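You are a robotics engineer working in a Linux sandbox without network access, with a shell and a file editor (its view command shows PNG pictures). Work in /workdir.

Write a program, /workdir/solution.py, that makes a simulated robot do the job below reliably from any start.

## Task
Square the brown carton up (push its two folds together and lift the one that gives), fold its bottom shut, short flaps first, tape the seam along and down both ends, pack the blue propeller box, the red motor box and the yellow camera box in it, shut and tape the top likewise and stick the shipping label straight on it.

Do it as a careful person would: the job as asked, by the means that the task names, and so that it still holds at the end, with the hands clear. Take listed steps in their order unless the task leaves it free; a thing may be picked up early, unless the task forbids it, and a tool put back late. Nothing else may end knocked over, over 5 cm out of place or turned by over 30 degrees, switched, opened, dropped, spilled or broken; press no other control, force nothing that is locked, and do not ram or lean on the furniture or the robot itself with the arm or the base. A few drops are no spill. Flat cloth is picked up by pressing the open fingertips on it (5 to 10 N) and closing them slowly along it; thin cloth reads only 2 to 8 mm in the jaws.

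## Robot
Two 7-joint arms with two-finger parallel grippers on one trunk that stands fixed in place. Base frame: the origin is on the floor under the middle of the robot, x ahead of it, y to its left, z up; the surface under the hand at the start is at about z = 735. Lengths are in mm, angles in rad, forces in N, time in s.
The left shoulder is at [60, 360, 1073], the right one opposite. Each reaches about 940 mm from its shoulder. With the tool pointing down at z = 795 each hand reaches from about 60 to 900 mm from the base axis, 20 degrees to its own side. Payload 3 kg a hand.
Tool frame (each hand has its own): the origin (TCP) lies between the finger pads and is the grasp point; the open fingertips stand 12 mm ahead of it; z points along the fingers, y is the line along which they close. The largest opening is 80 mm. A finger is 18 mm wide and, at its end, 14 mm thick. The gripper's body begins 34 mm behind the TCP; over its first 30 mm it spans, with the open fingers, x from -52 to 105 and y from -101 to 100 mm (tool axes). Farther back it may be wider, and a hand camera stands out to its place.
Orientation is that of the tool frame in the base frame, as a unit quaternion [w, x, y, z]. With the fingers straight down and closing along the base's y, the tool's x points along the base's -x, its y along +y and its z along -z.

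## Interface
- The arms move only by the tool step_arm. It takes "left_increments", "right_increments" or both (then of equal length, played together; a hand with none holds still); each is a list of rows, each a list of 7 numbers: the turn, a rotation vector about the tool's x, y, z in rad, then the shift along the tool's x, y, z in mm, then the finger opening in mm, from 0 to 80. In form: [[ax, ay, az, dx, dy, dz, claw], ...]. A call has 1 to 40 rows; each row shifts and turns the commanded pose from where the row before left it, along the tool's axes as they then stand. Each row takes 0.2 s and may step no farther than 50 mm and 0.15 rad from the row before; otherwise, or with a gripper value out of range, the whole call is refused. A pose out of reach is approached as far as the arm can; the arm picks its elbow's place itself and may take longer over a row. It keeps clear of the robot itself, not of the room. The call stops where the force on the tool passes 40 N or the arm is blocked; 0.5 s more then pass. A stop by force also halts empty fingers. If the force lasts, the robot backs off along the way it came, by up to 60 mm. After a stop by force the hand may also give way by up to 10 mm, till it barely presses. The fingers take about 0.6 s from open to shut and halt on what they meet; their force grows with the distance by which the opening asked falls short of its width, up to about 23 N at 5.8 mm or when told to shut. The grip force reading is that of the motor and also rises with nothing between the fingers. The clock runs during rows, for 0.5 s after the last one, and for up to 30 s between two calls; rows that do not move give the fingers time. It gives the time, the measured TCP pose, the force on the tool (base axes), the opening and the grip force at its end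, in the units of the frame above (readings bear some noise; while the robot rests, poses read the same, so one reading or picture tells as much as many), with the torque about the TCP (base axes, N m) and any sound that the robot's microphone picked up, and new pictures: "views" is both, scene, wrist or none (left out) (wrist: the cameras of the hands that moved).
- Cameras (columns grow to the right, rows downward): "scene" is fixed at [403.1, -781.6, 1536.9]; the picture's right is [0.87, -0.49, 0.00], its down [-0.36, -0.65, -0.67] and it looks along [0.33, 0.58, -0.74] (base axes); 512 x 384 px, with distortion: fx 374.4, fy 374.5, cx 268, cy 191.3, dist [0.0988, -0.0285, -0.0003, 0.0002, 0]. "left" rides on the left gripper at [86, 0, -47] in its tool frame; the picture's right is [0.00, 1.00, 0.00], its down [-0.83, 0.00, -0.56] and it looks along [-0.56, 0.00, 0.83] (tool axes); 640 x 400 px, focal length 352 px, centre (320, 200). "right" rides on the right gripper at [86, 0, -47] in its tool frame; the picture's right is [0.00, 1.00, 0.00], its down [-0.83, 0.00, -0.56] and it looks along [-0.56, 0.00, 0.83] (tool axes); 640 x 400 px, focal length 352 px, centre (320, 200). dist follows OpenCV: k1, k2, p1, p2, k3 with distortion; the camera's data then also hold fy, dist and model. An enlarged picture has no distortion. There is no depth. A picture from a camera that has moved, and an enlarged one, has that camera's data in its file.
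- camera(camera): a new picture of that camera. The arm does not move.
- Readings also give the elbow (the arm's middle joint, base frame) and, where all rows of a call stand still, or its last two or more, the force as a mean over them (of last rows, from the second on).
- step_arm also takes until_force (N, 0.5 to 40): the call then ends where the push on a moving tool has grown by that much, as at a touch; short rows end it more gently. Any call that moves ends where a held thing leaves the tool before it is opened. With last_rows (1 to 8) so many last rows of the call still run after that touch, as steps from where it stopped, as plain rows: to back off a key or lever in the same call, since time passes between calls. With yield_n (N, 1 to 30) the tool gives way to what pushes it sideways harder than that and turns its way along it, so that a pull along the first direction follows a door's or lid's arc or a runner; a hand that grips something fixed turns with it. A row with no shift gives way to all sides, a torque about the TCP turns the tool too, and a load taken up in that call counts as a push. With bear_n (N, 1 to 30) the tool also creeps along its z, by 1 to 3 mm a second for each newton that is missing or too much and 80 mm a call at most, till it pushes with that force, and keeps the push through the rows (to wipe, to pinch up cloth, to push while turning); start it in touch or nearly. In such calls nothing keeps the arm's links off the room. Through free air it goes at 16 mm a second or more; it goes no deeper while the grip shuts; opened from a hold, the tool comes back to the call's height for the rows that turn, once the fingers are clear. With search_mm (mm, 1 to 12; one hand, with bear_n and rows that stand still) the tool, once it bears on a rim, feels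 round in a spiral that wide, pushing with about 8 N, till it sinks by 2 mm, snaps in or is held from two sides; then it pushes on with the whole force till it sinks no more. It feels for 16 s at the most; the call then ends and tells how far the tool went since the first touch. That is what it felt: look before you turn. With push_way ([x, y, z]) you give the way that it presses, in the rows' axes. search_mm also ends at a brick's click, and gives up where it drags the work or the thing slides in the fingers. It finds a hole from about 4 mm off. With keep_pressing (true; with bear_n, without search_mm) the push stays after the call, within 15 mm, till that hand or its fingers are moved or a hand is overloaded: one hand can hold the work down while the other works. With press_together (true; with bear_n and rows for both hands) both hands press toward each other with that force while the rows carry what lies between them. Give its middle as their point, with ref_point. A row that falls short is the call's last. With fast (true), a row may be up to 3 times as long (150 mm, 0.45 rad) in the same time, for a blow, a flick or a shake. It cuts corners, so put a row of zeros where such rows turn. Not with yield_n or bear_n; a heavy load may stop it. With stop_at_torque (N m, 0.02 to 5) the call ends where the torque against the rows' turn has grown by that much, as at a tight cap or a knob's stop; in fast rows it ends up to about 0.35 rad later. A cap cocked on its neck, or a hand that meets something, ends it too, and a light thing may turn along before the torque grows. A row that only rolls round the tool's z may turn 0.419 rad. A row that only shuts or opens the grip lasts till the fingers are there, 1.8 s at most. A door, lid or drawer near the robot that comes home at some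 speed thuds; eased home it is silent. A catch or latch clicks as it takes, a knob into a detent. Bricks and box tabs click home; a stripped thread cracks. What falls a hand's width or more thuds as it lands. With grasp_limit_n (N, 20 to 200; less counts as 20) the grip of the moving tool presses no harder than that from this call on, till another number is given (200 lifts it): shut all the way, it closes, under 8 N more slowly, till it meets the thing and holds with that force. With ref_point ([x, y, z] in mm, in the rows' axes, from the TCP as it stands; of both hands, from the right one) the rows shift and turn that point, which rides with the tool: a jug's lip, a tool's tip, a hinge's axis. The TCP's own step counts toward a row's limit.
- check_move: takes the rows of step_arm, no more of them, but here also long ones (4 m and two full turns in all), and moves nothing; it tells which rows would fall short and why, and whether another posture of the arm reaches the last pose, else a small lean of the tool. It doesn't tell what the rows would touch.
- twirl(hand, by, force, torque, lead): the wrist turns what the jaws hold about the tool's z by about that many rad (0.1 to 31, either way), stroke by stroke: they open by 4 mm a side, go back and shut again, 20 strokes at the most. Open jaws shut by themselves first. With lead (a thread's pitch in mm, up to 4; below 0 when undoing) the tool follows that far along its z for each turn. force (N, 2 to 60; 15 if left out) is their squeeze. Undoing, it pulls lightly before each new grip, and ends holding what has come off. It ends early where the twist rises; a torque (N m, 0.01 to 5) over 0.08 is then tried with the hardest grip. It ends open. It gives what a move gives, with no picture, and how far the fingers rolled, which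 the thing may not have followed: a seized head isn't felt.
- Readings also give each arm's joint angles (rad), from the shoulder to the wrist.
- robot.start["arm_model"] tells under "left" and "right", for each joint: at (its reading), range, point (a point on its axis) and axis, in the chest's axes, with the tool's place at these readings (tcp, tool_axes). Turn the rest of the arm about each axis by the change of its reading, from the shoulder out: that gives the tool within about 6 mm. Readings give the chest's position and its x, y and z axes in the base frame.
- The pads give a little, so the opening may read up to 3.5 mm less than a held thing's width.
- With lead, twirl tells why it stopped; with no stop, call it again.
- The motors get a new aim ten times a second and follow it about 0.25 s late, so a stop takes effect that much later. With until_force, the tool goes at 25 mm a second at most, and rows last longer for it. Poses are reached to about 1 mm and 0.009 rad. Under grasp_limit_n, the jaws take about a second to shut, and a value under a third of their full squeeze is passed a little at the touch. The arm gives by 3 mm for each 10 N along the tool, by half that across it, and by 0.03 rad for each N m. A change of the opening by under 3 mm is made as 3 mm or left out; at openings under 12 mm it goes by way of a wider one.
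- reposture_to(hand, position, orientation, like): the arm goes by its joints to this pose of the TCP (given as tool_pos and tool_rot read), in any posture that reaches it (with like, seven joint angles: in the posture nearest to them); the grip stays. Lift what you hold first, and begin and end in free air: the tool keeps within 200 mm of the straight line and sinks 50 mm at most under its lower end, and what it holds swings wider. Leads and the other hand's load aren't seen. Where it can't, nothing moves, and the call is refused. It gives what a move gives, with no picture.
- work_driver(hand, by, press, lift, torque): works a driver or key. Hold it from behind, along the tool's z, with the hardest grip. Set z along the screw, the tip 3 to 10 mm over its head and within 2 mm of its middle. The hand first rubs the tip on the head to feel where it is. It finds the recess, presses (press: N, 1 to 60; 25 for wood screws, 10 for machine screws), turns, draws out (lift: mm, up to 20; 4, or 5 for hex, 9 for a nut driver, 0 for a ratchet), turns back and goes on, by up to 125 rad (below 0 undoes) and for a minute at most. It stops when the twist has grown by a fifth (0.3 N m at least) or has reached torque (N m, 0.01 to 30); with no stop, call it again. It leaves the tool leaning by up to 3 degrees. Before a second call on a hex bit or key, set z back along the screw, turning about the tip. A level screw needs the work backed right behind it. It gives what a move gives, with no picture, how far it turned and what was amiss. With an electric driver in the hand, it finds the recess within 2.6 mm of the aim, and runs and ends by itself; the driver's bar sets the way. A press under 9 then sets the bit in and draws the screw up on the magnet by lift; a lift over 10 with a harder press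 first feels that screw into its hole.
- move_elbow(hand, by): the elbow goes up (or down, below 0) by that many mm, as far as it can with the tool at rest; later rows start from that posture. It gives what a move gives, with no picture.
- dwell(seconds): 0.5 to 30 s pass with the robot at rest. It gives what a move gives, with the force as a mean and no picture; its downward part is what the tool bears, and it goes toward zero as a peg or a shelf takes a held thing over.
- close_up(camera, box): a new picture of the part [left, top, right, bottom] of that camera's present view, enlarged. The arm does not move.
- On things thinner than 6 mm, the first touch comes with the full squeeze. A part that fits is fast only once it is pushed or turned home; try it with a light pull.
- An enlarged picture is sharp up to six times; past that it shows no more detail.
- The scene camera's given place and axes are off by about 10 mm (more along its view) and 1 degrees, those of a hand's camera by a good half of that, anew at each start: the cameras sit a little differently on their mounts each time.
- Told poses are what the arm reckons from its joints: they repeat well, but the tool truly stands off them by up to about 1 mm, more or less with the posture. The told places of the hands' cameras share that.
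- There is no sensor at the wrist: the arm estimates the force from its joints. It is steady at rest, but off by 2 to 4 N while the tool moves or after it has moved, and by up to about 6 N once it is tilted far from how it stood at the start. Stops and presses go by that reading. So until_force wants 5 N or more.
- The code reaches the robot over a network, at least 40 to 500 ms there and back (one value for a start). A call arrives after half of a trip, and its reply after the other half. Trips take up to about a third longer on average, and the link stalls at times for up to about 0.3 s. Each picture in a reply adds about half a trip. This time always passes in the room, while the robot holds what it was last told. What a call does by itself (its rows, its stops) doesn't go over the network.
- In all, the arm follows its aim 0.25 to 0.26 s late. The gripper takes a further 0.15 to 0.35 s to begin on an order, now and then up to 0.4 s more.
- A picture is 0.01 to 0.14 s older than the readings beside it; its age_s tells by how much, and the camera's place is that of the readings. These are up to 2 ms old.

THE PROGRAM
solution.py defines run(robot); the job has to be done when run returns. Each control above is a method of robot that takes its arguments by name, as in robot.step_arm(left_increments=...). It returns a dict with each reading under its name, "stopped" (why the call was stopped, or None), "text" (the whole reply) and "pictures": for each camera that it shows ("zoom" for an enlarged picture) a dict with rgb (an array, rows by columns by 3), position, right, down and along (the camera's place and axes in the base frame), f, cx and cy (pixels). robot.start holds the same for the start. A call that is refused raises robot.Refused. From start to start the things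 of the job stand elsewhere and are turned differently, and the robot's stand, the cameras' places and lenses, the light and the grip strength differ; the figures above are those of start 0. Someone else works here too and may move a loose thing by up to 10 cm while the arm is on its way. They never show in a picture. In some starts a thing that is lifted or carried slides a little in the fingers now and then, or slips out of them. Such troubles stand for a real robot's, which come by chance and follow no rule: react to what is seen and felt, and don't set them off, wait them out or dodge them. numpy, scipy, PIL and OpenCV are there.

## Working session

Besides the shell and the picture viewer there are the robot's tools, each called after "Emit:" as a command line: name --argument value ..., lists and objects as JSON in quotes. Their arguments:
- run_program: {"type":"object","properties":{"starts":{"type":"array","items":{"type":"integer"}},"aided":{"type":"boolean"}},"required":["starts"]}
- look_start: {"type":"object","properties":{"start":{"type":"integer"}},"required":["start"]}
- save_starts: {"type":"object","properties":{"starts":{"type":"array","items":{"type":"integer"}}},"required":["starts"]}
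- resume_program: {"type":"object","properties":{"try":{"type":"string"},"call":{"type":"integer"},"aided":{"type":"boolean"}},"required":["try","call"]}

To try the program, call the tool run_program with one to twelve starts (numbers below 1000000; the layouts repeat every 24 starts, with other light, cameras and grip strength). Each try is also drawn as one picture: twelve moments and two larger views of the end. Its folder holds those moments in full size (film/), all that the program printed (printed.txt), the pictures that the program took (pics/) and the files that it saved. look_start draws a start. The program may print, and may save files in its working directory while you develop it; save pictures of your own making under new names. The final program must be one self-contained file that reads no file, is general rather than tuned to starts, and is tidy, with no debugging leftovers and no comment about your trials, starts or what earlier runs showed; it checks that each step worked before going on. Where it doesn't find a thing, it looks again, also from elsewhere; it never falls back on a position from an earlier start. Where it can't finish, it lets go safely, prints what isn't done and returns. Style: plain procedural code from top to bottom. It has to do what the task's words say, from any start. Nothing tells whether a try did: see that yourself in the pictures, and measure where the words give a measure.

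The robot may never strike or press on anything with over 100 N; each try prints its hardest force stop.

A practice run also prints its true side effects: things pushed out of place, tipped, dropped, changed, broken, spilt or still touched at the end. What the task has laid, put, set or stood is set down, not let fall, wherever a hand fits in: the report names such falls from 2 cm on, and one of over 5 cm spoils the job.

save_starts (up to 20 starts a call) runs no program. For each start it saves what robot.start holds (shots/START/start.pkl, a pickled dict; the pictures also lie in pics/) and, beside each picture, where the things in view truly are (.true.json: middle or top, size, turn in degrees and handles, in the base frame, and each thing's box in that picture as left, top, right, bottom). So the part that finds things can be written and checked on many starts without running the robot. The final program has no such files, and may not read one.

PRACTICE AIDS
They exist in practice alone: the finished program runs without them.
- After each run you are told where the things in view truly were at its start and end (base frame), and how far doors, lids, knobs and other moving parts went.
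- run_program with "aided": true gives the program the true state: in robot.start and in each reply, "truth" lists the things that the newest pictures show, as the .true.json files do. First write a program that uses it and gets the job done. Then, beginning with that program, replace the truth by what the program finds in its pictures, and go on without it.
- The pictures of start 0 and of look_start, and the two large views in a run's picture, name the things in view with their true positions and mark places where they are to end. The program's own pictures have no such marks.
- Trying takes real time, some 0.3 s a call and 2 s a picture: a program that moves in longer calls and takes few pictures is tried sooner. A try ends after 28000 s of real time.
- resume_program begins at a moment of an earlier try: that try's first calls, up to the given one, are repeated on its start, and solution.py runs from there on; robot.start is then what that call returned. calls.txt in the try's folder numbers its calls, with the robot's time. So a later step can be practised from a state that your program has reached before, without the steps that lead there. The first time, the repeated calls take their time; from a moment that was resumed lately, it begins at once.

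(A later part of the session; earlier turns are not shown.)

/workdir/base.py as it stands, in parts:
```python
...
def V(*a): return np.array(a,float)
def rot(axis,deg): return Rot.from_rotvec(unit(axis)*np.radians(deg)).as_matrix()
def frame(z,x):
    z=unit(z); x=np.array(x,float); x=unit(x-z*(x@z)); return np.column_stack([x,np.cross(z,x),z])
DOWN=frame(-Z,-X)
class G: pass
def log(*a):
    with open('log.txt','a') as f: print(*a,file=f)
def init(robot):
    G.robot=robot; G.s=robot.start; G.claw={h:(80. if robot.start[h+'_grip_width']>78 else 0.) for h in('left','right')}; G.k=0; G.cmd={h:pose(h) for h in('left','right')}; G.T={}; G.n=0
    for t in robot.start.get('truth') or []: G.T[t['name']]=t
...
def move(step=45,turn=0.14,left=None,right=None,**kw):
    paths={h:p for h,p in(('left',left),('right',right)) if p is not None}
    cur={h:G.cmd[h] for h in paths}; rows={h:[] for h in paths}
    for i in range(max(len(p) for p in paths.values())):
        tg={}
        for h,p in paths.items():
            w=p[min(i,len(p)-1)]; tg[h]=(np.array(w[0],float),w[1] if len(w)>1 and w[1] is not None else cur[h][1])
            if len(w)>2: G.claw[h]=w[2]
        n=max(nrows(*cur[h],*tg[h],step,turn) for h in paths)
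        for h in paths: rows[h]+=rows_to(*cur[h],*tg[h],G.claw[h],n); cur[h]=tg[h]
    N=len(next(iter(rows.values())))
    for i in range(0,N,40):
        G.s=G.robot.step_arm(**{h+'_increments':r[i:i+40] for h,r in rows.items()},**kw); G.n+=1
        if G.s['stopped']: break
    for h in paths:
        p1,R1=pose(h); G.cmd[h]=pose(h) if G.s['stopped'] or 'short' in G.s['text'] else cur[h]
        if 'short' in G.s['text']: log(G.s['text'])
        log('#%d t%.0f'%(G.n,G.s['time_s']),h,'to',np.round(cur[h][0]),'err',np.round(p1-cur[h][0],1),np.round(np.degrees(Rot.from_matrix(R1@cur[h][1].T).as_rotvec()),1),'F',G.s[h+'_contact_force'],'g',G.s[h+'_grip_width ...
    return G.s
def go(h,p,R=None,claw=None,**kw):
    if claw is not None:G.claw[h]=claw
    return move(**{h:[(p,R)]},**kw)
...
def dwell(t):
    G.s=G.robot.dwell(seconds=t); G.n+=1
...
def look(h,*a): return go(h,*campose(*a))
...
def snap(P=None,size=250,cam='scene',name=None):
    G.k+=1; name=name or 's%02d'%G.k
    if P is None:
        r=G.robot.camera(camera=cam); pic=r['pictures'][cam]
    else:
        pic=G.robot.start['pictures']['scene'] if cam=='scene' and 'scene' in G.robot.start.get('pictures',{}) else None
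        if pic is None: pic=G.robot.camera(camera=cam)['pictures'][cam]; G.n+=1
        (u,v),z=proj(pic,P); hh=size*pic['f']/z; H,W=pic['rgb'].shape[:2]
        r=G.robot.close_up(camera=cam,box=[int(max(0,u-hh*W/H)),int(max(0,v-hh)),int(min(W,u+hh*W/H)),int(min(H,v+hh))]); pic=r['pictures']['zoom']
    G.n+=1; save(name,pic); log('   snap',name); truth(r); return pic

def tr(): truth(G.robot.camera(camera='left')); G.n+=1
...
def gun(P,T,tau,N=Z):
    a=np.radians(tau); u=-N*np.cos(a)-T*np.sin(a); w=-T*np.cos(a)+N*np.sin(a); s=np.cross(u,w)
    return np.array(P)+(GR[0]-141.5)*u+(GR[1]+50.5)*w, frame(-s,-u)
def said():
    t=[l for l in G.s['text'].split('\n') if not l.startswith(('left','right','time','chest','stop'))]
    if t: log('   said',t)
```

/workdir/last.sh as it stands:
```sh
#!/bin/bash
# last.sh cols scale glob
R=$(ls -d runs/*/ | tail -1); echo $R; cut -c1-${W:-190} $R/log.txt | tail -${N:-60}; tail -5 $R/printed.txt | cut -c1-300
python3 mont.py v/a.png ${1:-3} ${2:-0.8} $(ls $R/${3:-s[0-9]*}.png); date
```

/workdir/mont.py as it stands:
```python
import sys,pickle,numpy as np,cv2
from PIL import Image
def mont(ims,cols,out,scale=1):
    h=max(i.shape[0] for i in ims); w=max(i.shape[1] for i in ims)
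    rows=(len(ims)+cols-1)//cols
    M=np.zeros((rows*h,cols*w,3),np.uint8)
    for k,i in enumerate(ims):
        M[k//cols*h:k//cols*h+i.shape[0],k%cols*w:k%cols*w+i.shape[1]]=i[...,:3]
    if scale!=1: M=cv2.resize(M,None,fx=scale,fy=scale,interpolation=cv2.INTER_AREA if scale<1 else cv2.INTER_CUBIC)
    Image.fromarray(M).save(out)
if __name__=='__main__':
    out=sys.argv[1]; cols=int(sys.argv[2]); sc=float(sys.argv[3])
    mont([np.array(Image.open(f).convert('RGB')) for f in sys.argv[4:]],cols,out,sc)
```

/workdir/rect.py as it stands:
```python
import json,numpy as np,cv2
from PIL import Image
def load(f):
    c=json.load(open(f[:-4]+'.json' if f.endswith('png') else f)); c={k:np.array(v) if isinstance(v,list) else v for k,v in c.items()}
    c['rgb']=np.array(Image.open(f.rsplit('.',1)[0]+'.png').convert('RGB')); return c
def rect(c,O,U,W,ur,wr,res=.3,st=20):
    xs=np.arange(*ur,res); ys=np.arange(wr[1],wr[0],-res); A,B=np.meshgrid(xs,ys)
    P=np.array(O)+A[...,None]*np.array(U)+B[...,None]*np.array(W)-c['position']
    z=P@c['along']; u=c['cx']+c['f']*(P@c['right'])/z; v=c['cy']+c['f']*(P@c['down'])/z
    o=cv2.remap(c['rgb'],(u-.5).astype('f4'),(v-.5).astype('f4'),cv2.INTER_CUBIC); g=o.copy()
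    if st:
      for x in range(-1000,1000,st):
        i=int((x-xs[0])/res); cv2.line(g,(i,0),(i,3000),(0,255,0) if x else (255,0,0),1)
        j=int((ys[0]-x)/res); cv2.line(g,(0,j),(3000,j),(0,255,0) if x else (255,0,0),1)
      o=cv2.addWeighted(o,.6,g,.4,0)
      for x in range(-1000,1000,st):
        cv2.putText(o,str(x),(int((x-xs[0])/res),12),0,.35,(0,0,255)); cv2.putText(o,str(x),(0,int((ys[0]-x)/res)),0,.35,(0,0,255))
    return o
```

```bash
cd /workdir; N=100 W=150 ./last.sh | grep -v "^left_\|chest\|    T "
```

```text
runs/012_start8/
== tau 60 -40
#1 t20 right to [ 600. -160.  905.] err [-0.5 -0.2 -0.7] [-0.2  0.3  0.1] F [0.7, -0.8, -4.8] g 21.8 44.1 
#2 t22 right to [ 600. -160.  865.] err [ 0.1 -0.2 13.8] [-0.4 -0.3  0.1] F [-0.9, 0.3, -4.1] g 21.8 44.0 stopped in row 1 (right hand):  changed by a
[ 0.13 -0.2  13.84]
#3 t23 right to [ 600. -160.  871.] err [-0.2  0.1  3.2] [ 0.2 -1.8 -0. ] F [-1.3, 0.0, 6.3] g 21.8 44.3 
#5 t26 right to [ 560. -160.  871.] err [-0.1  0.9  3.3] [ 0.1 -1.7  0.1] F [2.2, -0.6, 2.4] g 21.8 44.3 
[0.32, -0.59, 0.44]
#6 t28 right to [ 560. -160.  904.] err [-0.8  0.1  0.1] [ 0.1  0.5 -0. ] F [0.3, -0.3, -6.2] g 21.8 44.0 
   snap s01
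== tau 10 -40
#9 t30 right to [ 721. -160.  970.] err [ 0.4 -0.3 -0.4] [ 0.1  0.  -0.2] F [-1.2, 0.7, -5.2] g 21.8 44.4 
#10 t32 right to [ 721. -160.  930.] err [ 0.  -0.4 15.3] [ 0.1  0.3 -0.3] F [1.4, -0.3, -2.8] g 21.8 44.2 stopped in row 1 (right hand):  changed by 
[ 0.03 -0.4  15.34]
#11 t34 right to [ 722. -160.  937.] err [1.1 0.6 7.6] [-0.   0.1  0.1] F [-0.7, -1.6, 14.8] g 21.8 44.4 
#13 t37 right to [ 682. -160.  937.] err [2.  1.1 7.6] [ 0.1 -0.8 -0.1] F [3.9, 0.5, 12.6] g 21.8 44.5 
[0.25, 0.02, 0.54]
#14 t39 right to [ 682. -160.  970.] err [ 0.   0.  -0.2] [-0.1  0.2  0.1] F [0.5, 0.2, -5.1] g 21.8 43.9 
   snap s02
== tau -20 -40
#17 t41 right to [ 794. -160.  944.] err [-0.2 -0.4 -0.3] [-0.2 -0.2  0.4] F [-1.3, 0.6, -3.4] g 21.8 43.9 
#18 t43 right to [ 794. -160.  904.] err [ 0.2  0.3 15.2] [-0.1  0.2  0.2] F [1.3, -0.5, -4.0] g 21.8 44.1 stopped in row 1 (right hand):  changed by 
[ 0.24  0.3  15.2 ]
#19 t44 right to [ 794. -160.  911.] err [0.7 0.1 4.6] [0.2 1.6 0.1] F [0.0, 0.1, 8.9] g 21.8 44.2 
#21 t48 right to [ 754. -160.  911.] err [0.1 0.7 4.4] [ 0.3  1.3 -0.1] F [2.0, 0.5, 7.1] g 22.0 43.9 
[0.14, 1.11, 0.45]
#22 t49 right to [ 754. -160.  944.] err [-0.6  0.2 -0.3] [ 0.  -0.3 -0.1] F [0.6, 0.7, -5.6] g 21.8 43.7 
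   snap s03
== tau -36 -40
#25 t51 right to [ 814. -160.  912.] err [-0.5  0.   0.4] [ 0.2 -0.3 -0.4] F [0.0, -0.2, -4.7] g 21.8 44.1 
#26 t53 right to [ 814. -160.  872.] err [-0.2 -0.5 14.8] [ 0.   0.3 -0.4] F [0.5, 0.3, -4.4] g 21.8 44.1 stopped in row 1 (right hand):  changed by a
[-0.19 -0.5  14.75]
#27 t54 right to [ 814. -160.  879.] err [0.8 0.2 3.9] [0.2 1.3 0.2] F [0.8, 0.1, 6.3] g 21.8 44.1 
#29 t58 right to [ 774. -160.  879.] err [0.5 1.3 2.6] [0.2 1.4 0.4] F [3.1, 0.4, 5.5] g 22.0 44.1 
[0.12, 1.19, 0.49]
#30 t59 right to [ 774. -160.  912.] err [-0.2 -0.4 -1. ] [ 0.1 -0.5  0.4] F [0.0, -0.3, -5.0] g 21.8 44.4 
   snap s04
== tau -36 40
#33 t60 right to [ 774. -160.  912.] err [-0.4  0.5 -0.8] [ 0.1 -0.4  0.5] F [-0.3, -0.1, -5.3] g 21.8 44.0 
#34 t62 right to [ 774. -160.  872.] err [ 0.2  0.2 16. ] [ 0.1 -0.4  0.4] F [-0.5, -0.3, -3.9] g 21.8 44.1 stopped in row 1 (right hand):  changed by
[ 0.21  0.2  15.95]
#35 t64 right to [ 774. -160.  880.] err [0.4 0.1 3.5] [-0.   1.7  0.1] F [0.4, -0.4, 5.6] g 21.8 44.3 
#37 t67 right to [ 814. -160.  880.] err [-1.9  1.5  2.9] [-0.   2.   0.2] F [-2.5, -1.4, 4.0] g 21.8 44.1 
[-0.01, 1.29, 0.22]
#38 t69 right to [ 814. -160.  913.] err [-0.9 -0.1 -0.4] [-0.  -0.1  0.1] F [-0.1, 0.2, -5.4] g 21.8 44.0 
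   snap s05
== tau 60 40
#41 t72 right to [ 560. -160.  905.] err [-0.8  0.6 -0.6] [-0.1  0.2 -0.1] F [-0.2, -1.2, -4.5] g 24.6 43.7 
#42 t74 right to [ 560. -160.  865.] err [-0.8  0.6 29.2] [ 0.  -0.3 -0.3] F [0.9, -0.6, -4.0] g 23.9 44.2 stopped in row 1 (right hand):  changed by 
[-0.77  0.6  29.24]
#43 t75 right to [ 559. -159.  886.] err [0.1 0.6 4.8] [-0.  -1.7  0.2] F [-1.3, -1.2, 11.1] g 23.9 43.6 
#45 t78 right to [ 599. -159.  886.] err [0.5 0.9 3.9] [ 0.  -1.8  0.3] F [-3.0, 0.4, 9.2] g 23.9 44.1 
[0.23, -0.53, 0.24]
#46 t80 right to [ 599. -159.  919.] err [ 0.4  0.2 -0.3] [0.  0.1 0.1] F [-0.4, -0.3, -6.0] g 23.9 44.1 
   snap s06
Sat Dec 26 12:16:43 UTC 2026
```

View /workdir/v/a.png

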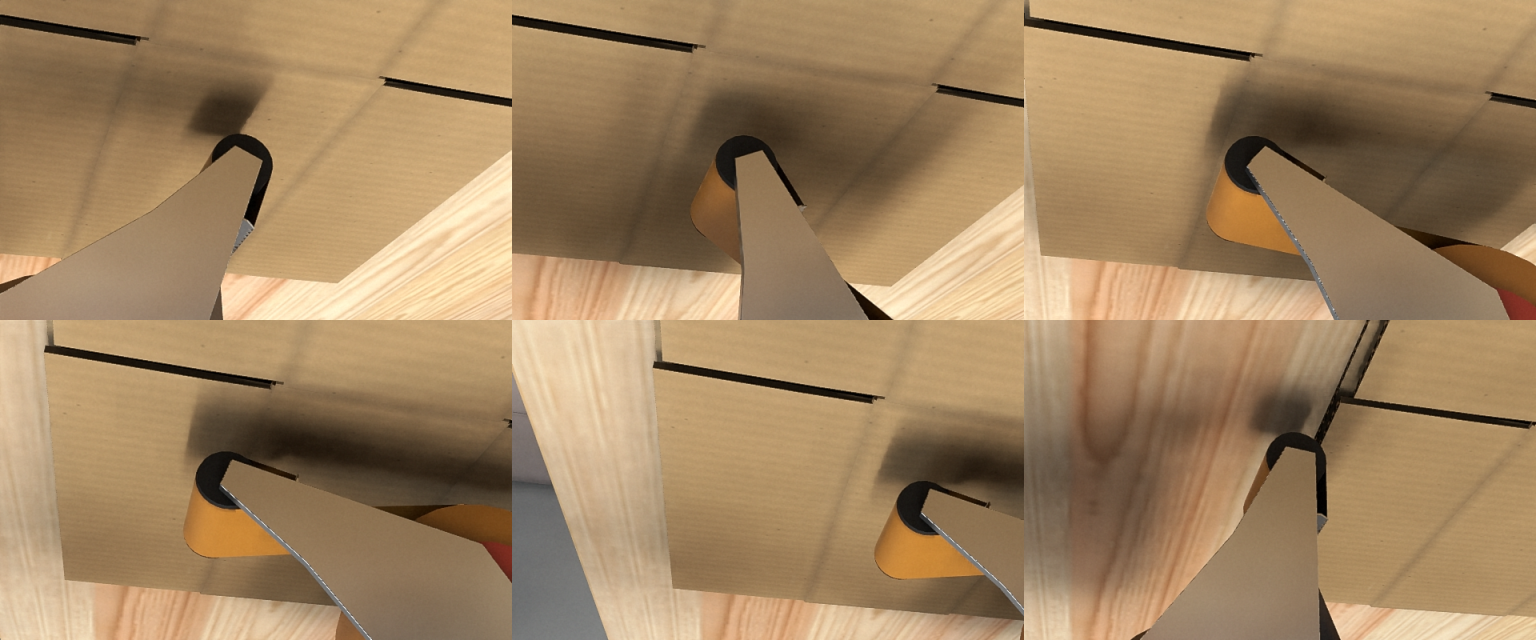

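```bash
cd /workdir; cat base.py > solution.py; cat >> solution.py <<'E'
def run(robot):
    init(robot); G.claw['right']=0
    look('left',[680,-35,770],[0.3,-1,-0.6],330,-Z)
    for tau,x0,dx in [(60,712,-30),(10,712,-30),(-36,712,-30),(0,745,-140)]:
        log('== tau',tau,dx)
        go('right',*gun([x0,-35,860],-X,tau))
        go('right',*gun([x0,-35,775],-X,tau))
        go('right',*gun([x0,-35,745],-X,tau),until_force=6)
        P=G.cmd['right'][0]; log(P-gun([x0,-35,745],-X,tau)[0])
        go('right',P-V(0,0,6),step=3); dwell(1); said()
        go('right',P+V(dx,0,-6),step=6); said(); log(G.s['right_torque'])
        go('right',P+V(dx,0,25),step=6); said()
        snap([x0-20,-35,770],70,cam='left')
        go('right',P+V(dx,0,90),step=26); said()
E
```

```text
(no output)
```

Emit:
resume_program --try "runs/011_start8" --call 12 --aided true

```text
start 8: the program ran to its end; ended at 72 s after 41 calls; force stops 0; side effects: order gun is still touched; picture: runs/013_start8/film.png
truly, at the start (base frame, mm): brown carton middle [705.0, -70.0, 737.0], turned -90.0 degrees; blue propeller box middle [747.0, 333.0, 750.0], turned 92.0 degrees; brown carton inside top [660.0, -70.0, 823.0], turned -90.0 degrees; red motor box middle [651.0, 280.0, 752.0], turned -178.0 degrees; yellow camera box middle [554.0, 326.0, 752.0], turned -17.0 degrees; shipping label middle [805.0, 185.0, 810.0], turned -90.0 degrees; brown carton back bottom flap middle [611.0, -240.0, 747.0], turned to 0.0 degrees (shut 90.0, open 0.0); brown carton back wall middle [705.0, -240.0, 747.0], turned to 178.0 degrees (shut 90.0, open 0.0); brown carton front bottom flap middle [611.0, -70.0, 737.0], turned to 0.0 degrees (shut 90.0, open 0.0); brown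 carton left bottom flap middle [615.0, -35.0, 744.0], turned to 0.0 degrees (shut 90.0, open 0.0); brown carton left wall middle [705.0, -35.0, 744.0], turned to 2.0 degrees (shut 90.0, open 0.0); brown carton back top flap middle [799.0, -240.0, 747.0], turned to 0.0 degrees (shut 90.0, open 0.0); brown carton front top flap middle [799.0, -70.0, 737.0], turned to 0.0 degrees (shut 90.0, open 0.0); brown carton left top flap middle [795.0, -35.0, 744.0], turned to 0.0 degrees (shut 90.0, open 0.0); red tape gun middle [719.0, -488.0, 764.0], turned 5.0 degrees
truly, at the end (base frame, mm): brown carton middle [705.0, -70.0, 737.0], turned -90.0 degrees; blue propeller box middle [747.0, 333.0, 750.0], turned 92.0 degrees; red motor box middle [651.0, 280.0, 752.0], turned -178.0 degrees; yellow camera box middle [554.0, 326.0, 752.0], turned -17.0 degrees; shipping label middle [805.0, 185.0, 810.0], turned -90.0 degrees; red tape gun middle [656.0, -34.0, 989.0], turned 88.0 degrees; brown carton left bottom flap middle [615.0, -35.0, 743.0], turned to 0.4 degrees (shut 90.0, open 0.0); label feeder middle [831.0, 185.0, 772.0], turned -90.0 degrees; brown carton left wall middle [705.0, -35.0, 744.0], turned to 2.0 degrees (shut 90.0, open 0.0); brown carton front bottom flap middle [611.0, -70.0, 737.0], turned to -0.0 degrees (shut 90.0, open 0.0); brown carton left top flap middle [795.0, -35.0, 744.0], turned to 0.0 degrees (shut 90.0, open 0.0); brown carton front top flap middle [799.0, -70.0, 737.0], turned to 0.0 degrees (shut 90.0, open 0.0); brown carton back bottom flap middle [611.0, -240.0, 747.0], turned to 0.0 degrees (shut 90.0, open 0.0); brown carton back wall middle [705.0, -240.0, 747.0], turned to 178.0 degrees (shut 90.0, open 0.0); brown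 carton back top flap middle [799.0, -240.0, 747.0], turned to 0.0 degrees (shut 90.0, open 0.0)
truly, parts that move: brown carton back bottom flap turns from 90 (shut) to 0 (open) degrees: 0 at the start, 0 to 0 on the way, 0 at the end; brown carton back wall turns from 90 (shut) to 0 (open) degrees: 178 at the start, 178 to 178 on the way, 178 at the end; brown carton front bottom flap turns from 90 (shut) to 0 (open) degrees: 0 at the start, 0 to 0 on the way, -0 at the end; brown carton left bottom flap turns from 90 (shut) to 0 (open) degrees: 0 at the start, 0 to 0.4 on the way, 0.4 at the end; brown carton left wall turns from 90 (shut) to 0 (open) degrees: 2 at the start, 2 to 2 on the way, 2 at the end; brown carton back top flap turns from 90 (shut) to 0 (open) degrees: 0 at the start, 0 to 0 on the way, 0 at the end; brown carton front top flap turns from 90 (shut) to 0 (open) degrees: 0 at the start, 0 to 0 on the way, 0 at the end; brown carton left top flap turns from 90 (shut) to 0 (open) degrees: 0 at the start, 0 to 0 on the way, 0 at the end
```

```bash
cd /workdir; N=100 W=150 ./last.sh 2 | grep -v "^left_\|chest\|    T "
```

```text
runs/013_start8/
#1 t20 left to [626. 145. 930.] err [-0.  -1.6 -0.3] [0.  0.2 0.4] F [-1.7, -0.1, 0.0] g 79.9 0.0 
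== tau 60 -30
#2 t22 right to [572. -35. 980.] err [ 0.4  0.3 -2.1] [-0.3  0.3 -0. ] F [-0.4, 1.1, -4.0] g 21.8 44.1 
#3 t23 right to [572. -35. 895.] err [ 0.   0.1 -1.1] [-0.   0.2 -0.2] F [-0.3, -0.8, -3.3] g 21.8 44.1 
#4 t24 right to [572. -35. 865.] err [ 0.1  0.4 10.4] [-0.5 -0.7 -0. ] F [-0.7, 0.7, -1.7] g 21.8 44.4 stopped in row 1 (right hand):  changed by as m
[ 0.13  0.4  10.44]
#5 t25 right to [572. -35. 869.] err [ 0.6 -0.5  2.2] [ 0.  -1.4  0.1] F [-0.9, -0.1, 4.8] g 21.8 43.9 
#7 t28 right to [542. -35. 869.] err [ 1.2 -1.   2. ] [ 0.  -1.4  0.1] F [1.4, 0.2, 2.1] g 21.8 43.8 
[0.11, -0.57, 0.4]
#8 t30 right to [542. -35. 900.] err [0.8 0.3 0.4] [0.  0.7 0.1] F [-1.0, -0.3, -5.2] g 21.8 43.9 
   snap s01
#11 t32 right to [542. -35. 965.] err [ 1.6 -0.7  0. ] [0.  0.7 0.1] F [-0.1, -0.3, -5.6] g 21.8 44.4 
== tau 10 -30
#12 t34 right to [ 713.  -35. 1045.] err [ 3.6 -1.  -1.4] [ 0.3  0.2 -0.1] F [-1.7, 0.7, -5.4] g 21.8 44.0 
#13 t35 right to [713. -35. 960.] err [ 1.6 -0.3 -1.9] [ 0.2  0.4 -0.1] F [-0.2, -0.8, -4.0] g 21.8 44.5 
#14 t36 right to [713. -35. 930.] err [ 2.  -0.4 12.6] [ 0.1  0.8 -0.1] F [-1.0, 0.2, -2.4] g 21.8 43.9 stopped in row 1 (right hand):  changed by as 
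[ 2.03 -0.4  12.64]
#15 t37 right to [716. -35. 936.] err [-0.5  0.5  5.8] [-0.2 -0.1  0. ] F [-0.8, 0.7, 8.7] g 21.8 43.9 
#17 t40 right to [686. -35. 936.] err [0.1 1.  5.6] [ 0.2 -0.6  0.1] F [2.6, 0.9, 8.0] g 21.8 44.2 
[0.22, 0.08, 0.44]
#18 t42 right to [686. -35. 967.] err [-0.2 -0.7  0. ] [ 0.1 -0.1 -0.1] F [-0.2, 0.1, -5.9] g 21.8 44.5 
   snap s02
#21 t44 right to [ 686.  -35. 1032.] err [-1.2 -1.  -0.9] [0. 0. 0.] F [-0.9, 0.3, -4.0] g 21.8 44.1 
== tau -36 -30
#22 t46 right to [846. -35. 987.] err [-0.6 -0.6 -0.8] [-0.1 -0.5  0.1] F [-1.5, -0.2, -5.4] g 21.8 43.6 
time_s: 47.8
right_tool_pos: [842.4, -36.1, 921.9]
right_tool_rot: [-0.629, 0.632, 0.32, 0.32]
right_contact_force: [-0.9, 0.5, -4.0]
right_torque: [0.07, 0.04, 0.37]
right_grip_width: 21.8
right_grip_force: 44.1
right_joint angles: [0.086, 1.503, 0.332, 0.454, 1.299, 1.346, 1.834]
right_elbow: [376.9, -305.9, 1016.9]
right hand out of reach, approached as far as the arm can: row 2 (row 2: the arm is stretched; short by 20.0 mm and 0.0 rad)
right joints allow a turn about the tool's z of: [0.175, -5.585]
#23 t48 right to [846. -35. 902.] err [-3.4 -1.1 19.8] [-0.2  0.2 -0.1] F [-0.9, 0.5, -4.0] g 21.8 44.1 
time_s: 48.5
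right_tool_pos: [841.6, -35.8, 919.7]
right_tool_rot: [-0.629, 0.631, 0.322, 0.32]
right_contact_force: [0.2, 0.6, -4.2]
right_torque: [0.07, 0.08, 0.38]
right_grip_width: 21.8
right_grip_force: 44.0
right_joint angles: [0.087, 1.511, 0.333, 0.44, 1.293, 1.347, 1.834]
right_elbow: [375.8, -304.9, 1014.0]
right hand out of reach, approached as far as the arm can: row 1 (row 1: the arm is stretched; short by 22.0 mm and 0.0 rad)
right joints allow a turn about the tool's z of: [0.175, -5.585]
#24 t48 right to [846. -35. 872.] err [-4.2 -0.8 47.6] [-0.2  0.   0.1] F [0.2, 0.6, -4.2] g 21.8 44.0 
[-4.19 -0.8  47.55]
#25 t50 right to [842. -36. 914.] err [-1.3  0.   0.3] [0. 0. 0.] F [0.3, 0.4, -3.8] g 21.8 43.3 
#27 t53 right to [812. -36. 914.] err [-0.7  0.   0.3] [0. 0. 0.] F [0.0, -0.3, -5.0] g 21.8 43.8 
[0.34, 0.01, 0.3]
#28 t55 right to [812. -36. 945.] err [-0.6  0.1 -0.1] [0. 0. 0.] F [-0.3, -0.8, -6.2] g 21.8 44.2 
   snap s03
#31 t56 right to [ 812.  -36. 1010.] err [-0.3  0.3 -0.6] [-0.1  0.1  0. ] F [0.4, 0.2, -5.3] g 21.8 44.2 
== tau 0 -140
#32 t58 right to [ 778.  -35. 1042.] err [-0.6 -0.1  0.7] [ 0.1  0.5 -0.1] F [0.3, 0.6, -4.6] g 21.8 44.3 
#33 t59 right to [778. -35. 956.] err [0.  0.5 0.2] [0.1 0.1 0. ] F [-0.4, -0.2, -3.7] g 21.8 44.0 
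#34 t61 right to [778. -35. 926.] err [ 0.4  0.6 12.8] [0.2 0.2 0. ] F [-0.1, 0.2, -2.9] g 21.8 44.0 stopped in row 1 (right hand):  changed by as muc
[ 0.4  0.6 12.8]
#35 t62 right to [779. -34. 933.] err [0.  0.4 5.5] [-0.1 -0.   0.1] F [0.3, 0.3, 7.2] g 21.8 44.4 
#37 t69 right to [639. -34. 933.] err [1.  0.9 5.1] [-0.1 -0.1  0.1] F [2.5, 0.9, 10.2] g 21.8 43.8 
[0.16, 0.45, 0.35]
#38 t70 right to [639. -34. 964.] err [ 0.2 -0.1 -0.5] [-0.1 -0.1  0. ] F [0.3, 0.2, -4.7] g 21.8 44.1 
   snap s04
#41 t72 right to [ 639.  -34. 1029.] err [-0.1  0.6 -0.5] [-0.1 -0.3 -0. ] F [-0.3, 0.0, -4.2] g 21.8 44.0 
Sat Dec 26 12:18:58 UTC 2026
```

View /workdir/v/a.png

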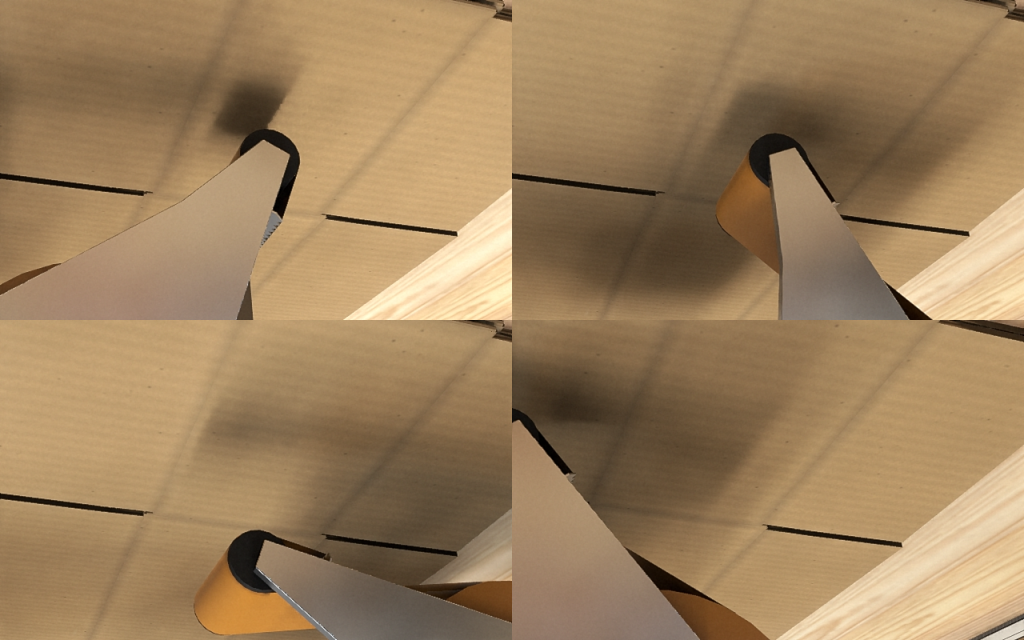

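```bash
cd /workdir
python3 - <<'E'
import pickle,json,numpy as np,cv2
from mont import mont
out=[]
for i in range(24):
    s=pickle.load(open(f'shots/{i}/start.pkl','rb')); res=2.6
    ys=np.arange(560,-760,-res); xs=np.arange(1150,350,-res); Yy,Xx=np.meshgrid(ys,xs); o=np.zeros(Xx.shape+(3,),np.uint8)
    for cam in ['scene','left','right']:
        c=s['pictures'][cam]; P=np.stack([Xx,Yy,0*Xx+735],-1)-c['position']; z=P@c['along']; a=P@c['right']/z; b=P@c['down']/z
        if 'dist' in c: r=a*a+b*b; k=1+c['dist'][0]*r+c['dist'][1]*r*r; a=a*k;b=b*k
        u=c['cx']+c['f']*a; v=c['cy']+c['f']*b; H,W=c['rgb'].shape[:2]
        m=(u>0)&(u<W-1)&(v>0)&(v<(H-1 if cam=='scene' else 310))&(z>0)
        o[m]=cv2.remap(c['rgb'],u.astype('f4'),v.astype('f4'),cv2.INTER_LINEAR)[m]
    px=lambda x,y:(int((560-y)/res),int((1150-x)/res))
    for sy,col in((360,(0,255,0)),(-360,(0,255,255))): cv2.circle(o,px(60,sy),int(770/res),col,1)
    for x in range(400,1100,100): cv2.putText(o,str(x),px(x,560),0,.3,(255,255,255))
    cv2.line(o,px(350,0),px(420,0),(255,255,255),1)
    cv2.putText(o,str(i),(30,25),0,.8,(255,0,255),2); out.append(o)
mont(out,4,'v/a.png')
E
```

```text
(no output)
```

View /workdir/v/a.png

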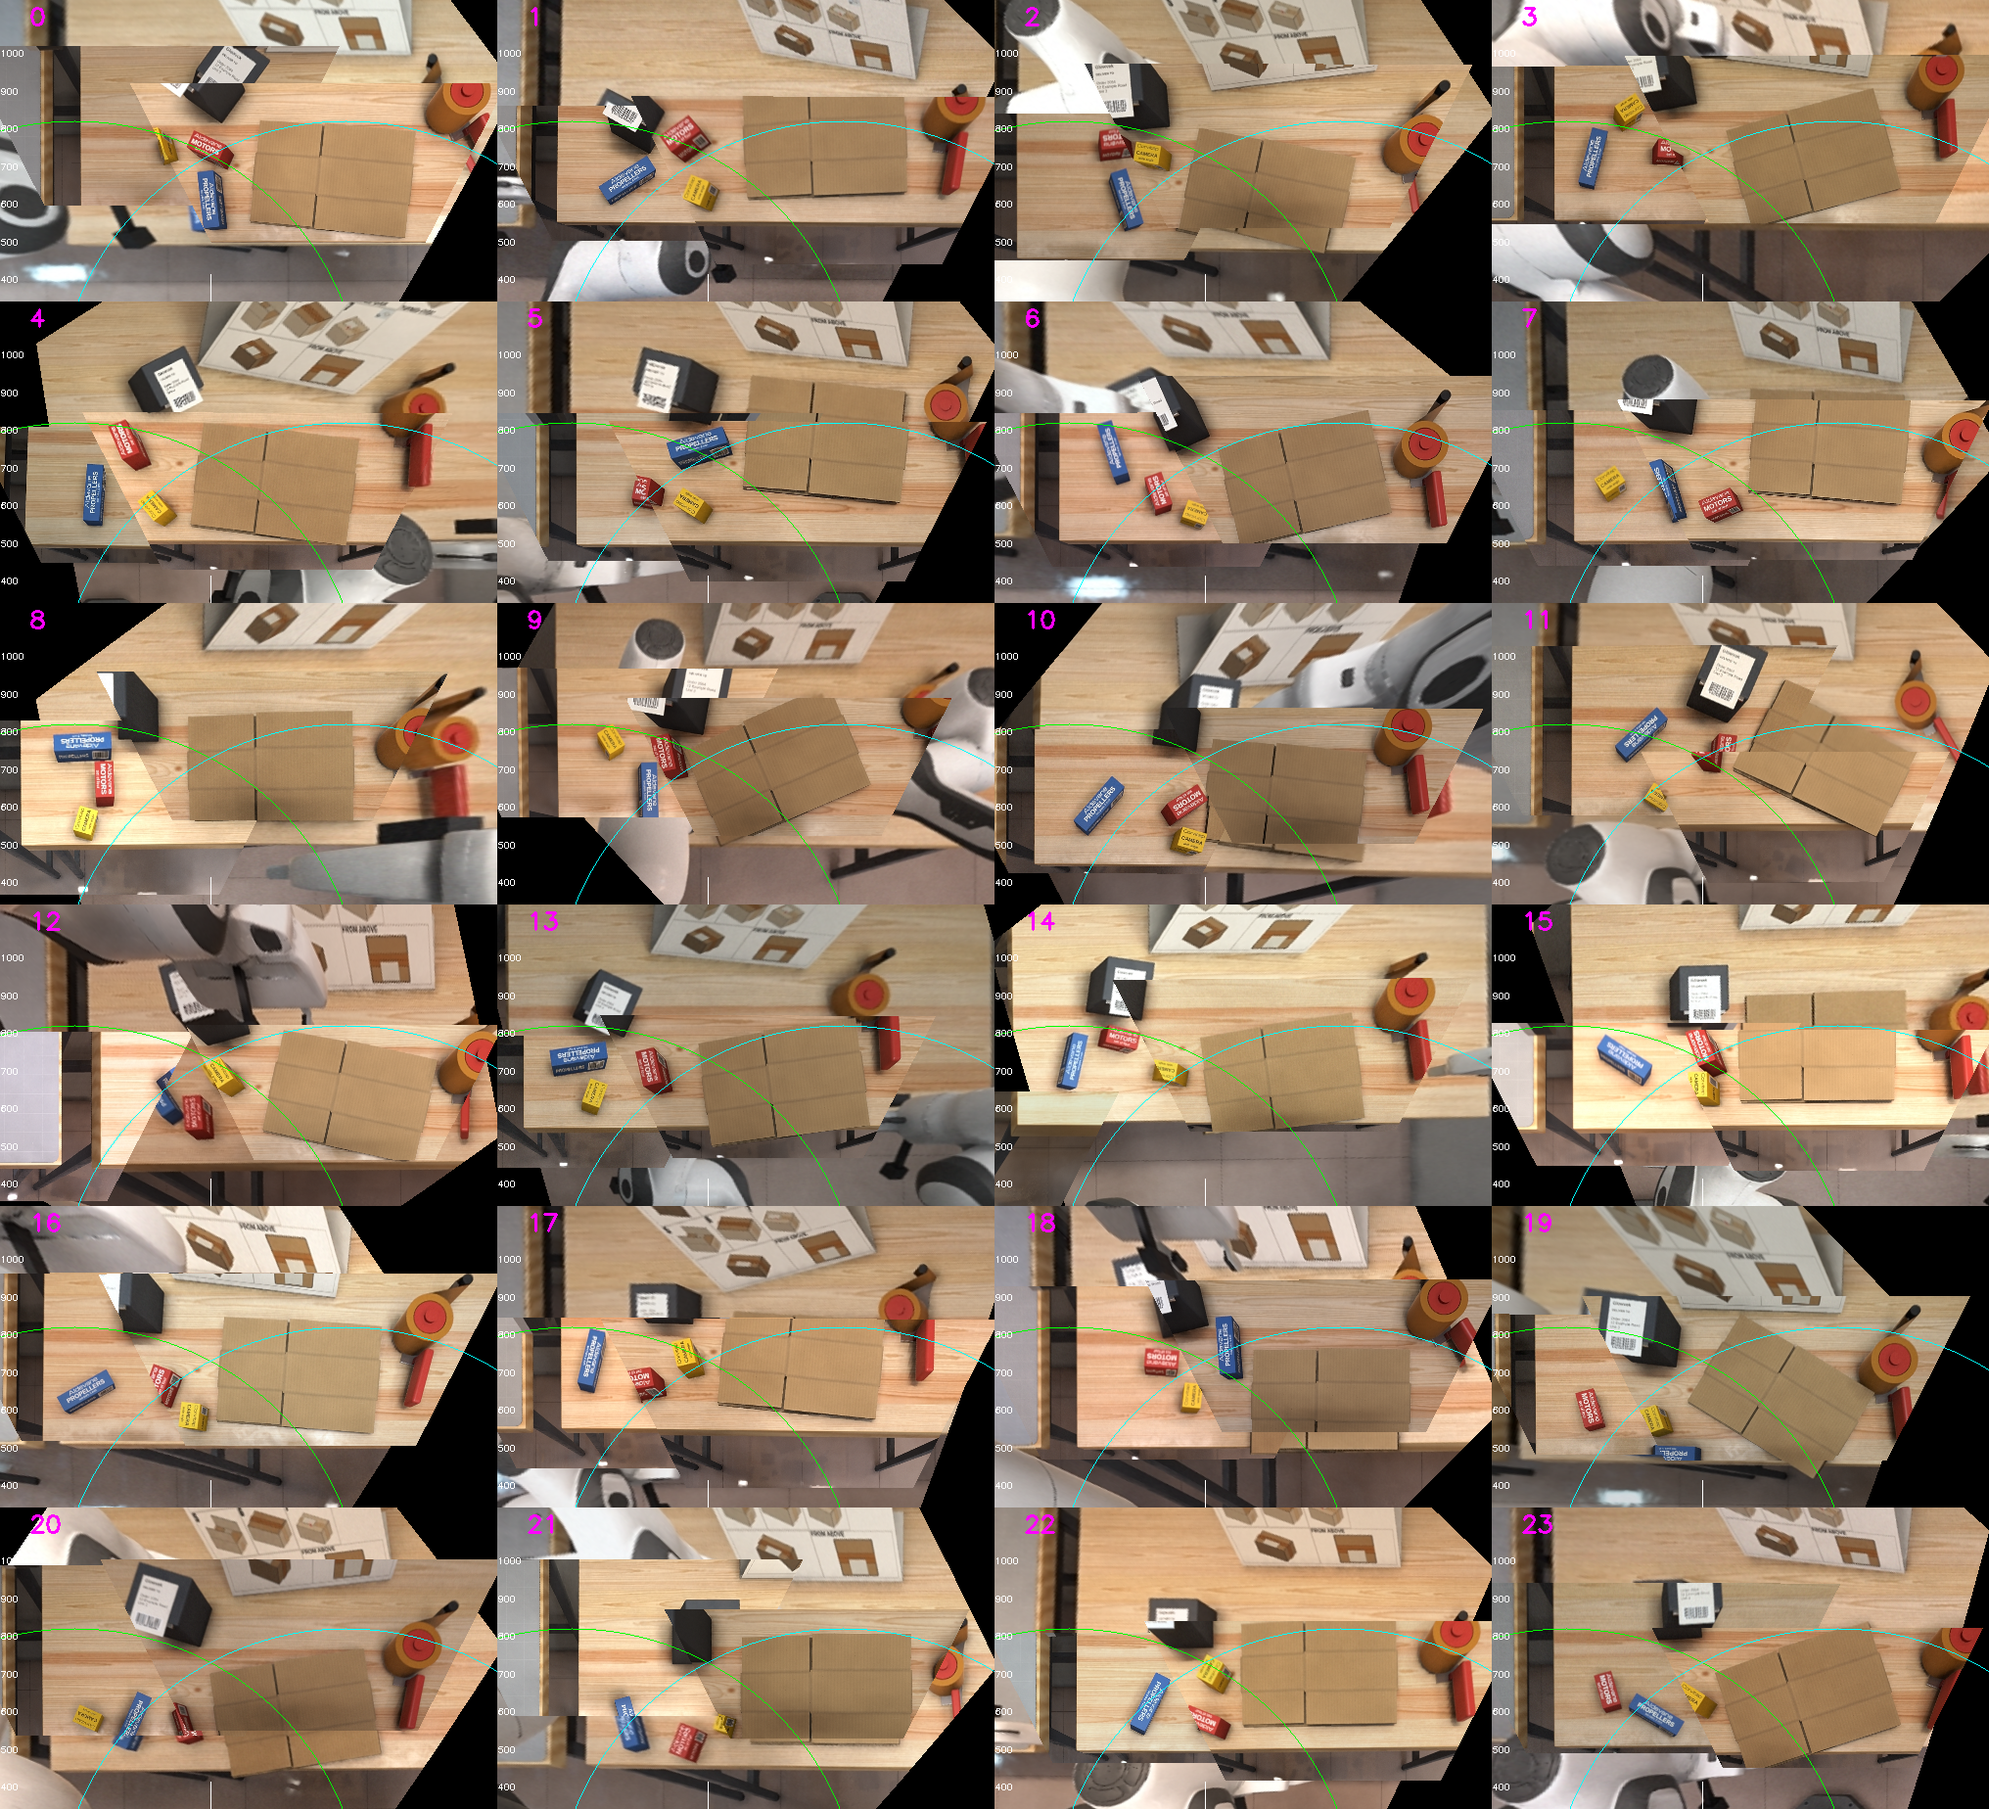

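```bash
cd /workdir
cat base.py > solution.py; cat >> solution.py <<'E'
def run(robot):
    init(robot)
    move(right=[([705,-120,800],DOWN,80),([705,-120,766],)],left=[([520,200,950],)])
    go('right',[705,-120,757],step=3); tr()
    go('right',[660,-120,757],step=10); tr()
    go('right',[640,-120,757],rot(Z,15)@DOWN,step=10,turn=.04); tr()
    go('right',[615,-130,757],DOWN,step=10,turn=.04); tr()
    go('right',[615,-130,800]); tr()
    c=G.T['brown carton']; Rc=rot(Z,c['yaw']+90); A=V(*c['centre'][:2],735)+Rc@V(0,120,0)
    RL=Rc@rot(X,-42)@frame(-Z,-Y); RR=Rc@rot(X,15)@DOWN
    def L(pre,up=0): return A+Rc@V(0,5+0-pre,1.5+up)-RL@V(-9,0,12)+Rc@V(0,2,0),RL,50
    def C(a,pre,dn=0):
        a=np.radians(a); return A+Rc@V(0,-240-170*np.cos(a)+pre,170*np.sin(a)-dn)-RR@V(0,-20,12),RR,40
    move(left=[L(-12,100),L(-12)],right=[C(2,-12,-50),C(2,-12)])
    move(left=[L(14)],right=[C(2,14)],step=8); tr()
    for a,pre in [(4,14),(6,13),(9,10),(14,6),(20,4),(30,3),(45,2),(57,1),(70,0)]:
        move(left=[L(pre)],right=[C(a,pre,0 if a<40 else 2)],step=6); tr()
    snap([615,-80,800],280)
    move(left=[L(-30),L(-120,30),([520,250,950],RL)]); tr()
    for a in (80,90,100,110,120,130):
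        move(right=[C(a,0,2)],step=8); tr()
    snap([615,-80,800],280)
    for a in (120,110,100,90,80,70):
        move(right=[C(a,-3,-3)],step=8); tr()
    move(right=[C(80,-40,-60)]); tr(); dwell(5); tr(); snap([615,-80,800],280)
E
python3 - <<'E'
import re
s=open('/workdir/solution.py').read()
s=s.replace("if 'short' in G.s['text']: log(G.s['text'])","if 'short' in G.s['text']: log([l for l in G.s['text'].split('\\n') if 'short' in l])")
open('/workdir/solution.py','w').write(s)
s=open('/workdir/base.py').read()
s=s.replace("if 'short' in G.s['text']: log(G.s['text'])","if 'short' in G.s['text']: log([l for l in G.s['text'].split('\\n') if 'short' in l])")
open('/workdir/base.py','w').write(s)
E
```

```text
(no output)
```

Emit:
run_program --starts '[8]' --aided true

```text
start 8: the program ran to its end; ended at 58 s after 65 calls; force stops 2, the hardest at 40 N; side effects: none; picture: runs/014_start8/film.png
truly, at the start (base frame, mm): brown carton middle [705.0, -70.0, 737.0], turned -90.0 degrees; blue propeller box middle [747.0, 333.0, 750.0], turned 92.0 degrees; brown carton inside top [660.0, -70.0, 823.0], turned -90.0 degrees; red motor box middle [651.0, 280.0, 752.0], turned -178.0 degrees; yellow camera box middle [554.0, 326.0, 752.0], turned -17.0 degrees; shipping label middle [805.0, 185.0, 810.0], turned -90.0 degrees; brown carton back bottom flap middle [611.0, -240.0, 747.0], turned to 0.0 degrees (shut 90.0, open 0.0); brown carton back wall middle [705.0, -240.0, 747.0], turned to 178.0 degrees (shut 90.0, open 0.0); brown carton front bottom flap middle [611.0, -70.0, 737.0], turned to 0.0 degrees (shut 90.0, open 0.0); brown carton left bottom flap middle [615.0, -35.0, 744.0], turned to 0.0 degrees (shut 90.0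, open 0.0); brown carton left wall middle [705.0, -35.0, 744.0], turned to 2.0 degrees (shut 90.0, open 0.0); brown carton back top flap middle [799.0, -240.0, 747.0], turned to 0.0 degrees (shut 90.0, open 0.0); brown carton front top flap middle [799.0, -70.0, 737.0], turned to 0.0 degrees (shut 90.0, open 0.0); brown carton left top flap middle [795.0, -35.0, 744.0], turned to 0.0 degrees (shut 90.0, open 0.0); red tape gun middle [719.0, -488.0, 764.0], turned 5.0 degrees
truly, at the end (base frame, mm): brown carton middle [675.0, 134.0, 737.0], turned -101.0 degrees; blue propeller box middle [747.0, 333.0, 750.0], turned 92.0 degrees; brown carton inside top [631.0, 142.0, 824.0], turned -101.0 degrees; red motor box middle [654.0, 286.0, 752.0], turned 175.0 degrees; yellow camera box middle [554.0, 326.0, 752.0], turned -17.0 degrees; shipping label middle [845.0, 288.0, 810.0], turned -118.0 degrees; brown carton left bottom flap middle [593.0, 185.0, 743.0], turned to 0.1 degrees (shut 90.0, open 0.0); brown carton front bottom flap middle [582.0, 151.0, 737.0], turned to 0.2 degrees (shut 90.0, open 0.0); brown carton left wall middle [681.0, 169.0, 744.0], turned to 2.0 degrees (shut 90.0, open 0.0); brown carton right wall middle [637.0, -68.0, 740.0], turned to 2.0 degrees (shut 90.0, open 0.0); brown carton right top flap middle [725.0, -84.0, 740.0], turned to -0.1 degrees (shut 90.0, open 0.0); brown carton back wall middle [643.0, -33.0, 747.0], turned to 178.0 degrees (shut 90.0, open 0.0); brown carton back top flap middle [736.0, -50.0, 746.0], turned to 0.5 degrees (shut 90.0, open 0.0); brown carton back bottom flap middle [551.0, -16.0, 746.0], turned to 0.4 degrees (shut 90.0, open 0.0); brown carton left top flap middle [770.0, 152.0, 743.0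], turned to 0.5 degrees (shut 90.0, open 0.0); red tape gun middle [719.0, -488.0, 764.0], turned 5.0 degrees
truly, parts that move: brown carton back bottom flap turns from 90 (shut) to 0 (open) degrees: 0 at the start, 0 to 0.4 on the way, 0.4 at the end; brown carton back wall turns from 90 (shut) to 0 (open) degrees: 178 at the start, 172.2 to 178 on the way, 178 at the end; brown carton front bottom flap turns from 90 (shut) to 0 (open) degrees: 0 at the start, 0 to 0.2 on the way, 0.2 at the end; brown carton left bottom flap turns from 90 (shut) to 0 (open) degrees: 0 at the start, 0 to 0.1 on the way, 0.1 at the end; brown carton left wall turns from 90 (shut) to 0 (open) degrees: 2 at the start, 2 to 7.8 on the way, 2 at the end; brown carton back top flap turns from 90 (shut) to 0 (open) degrees: 0 at the start, 0 to 0.5 on the way, 0.5 at the end; brown carton front top flap turns from 90 (shut) to 0 (open) degrees: 0 at the start, -0.9 to 0.1 on the way, -0.1 at the end; brown carton left top flap turns from 90 (shut) to 0 (open) degrees: 0 at the start, 0 to 1.4 on the way, 0.5 at the end
```

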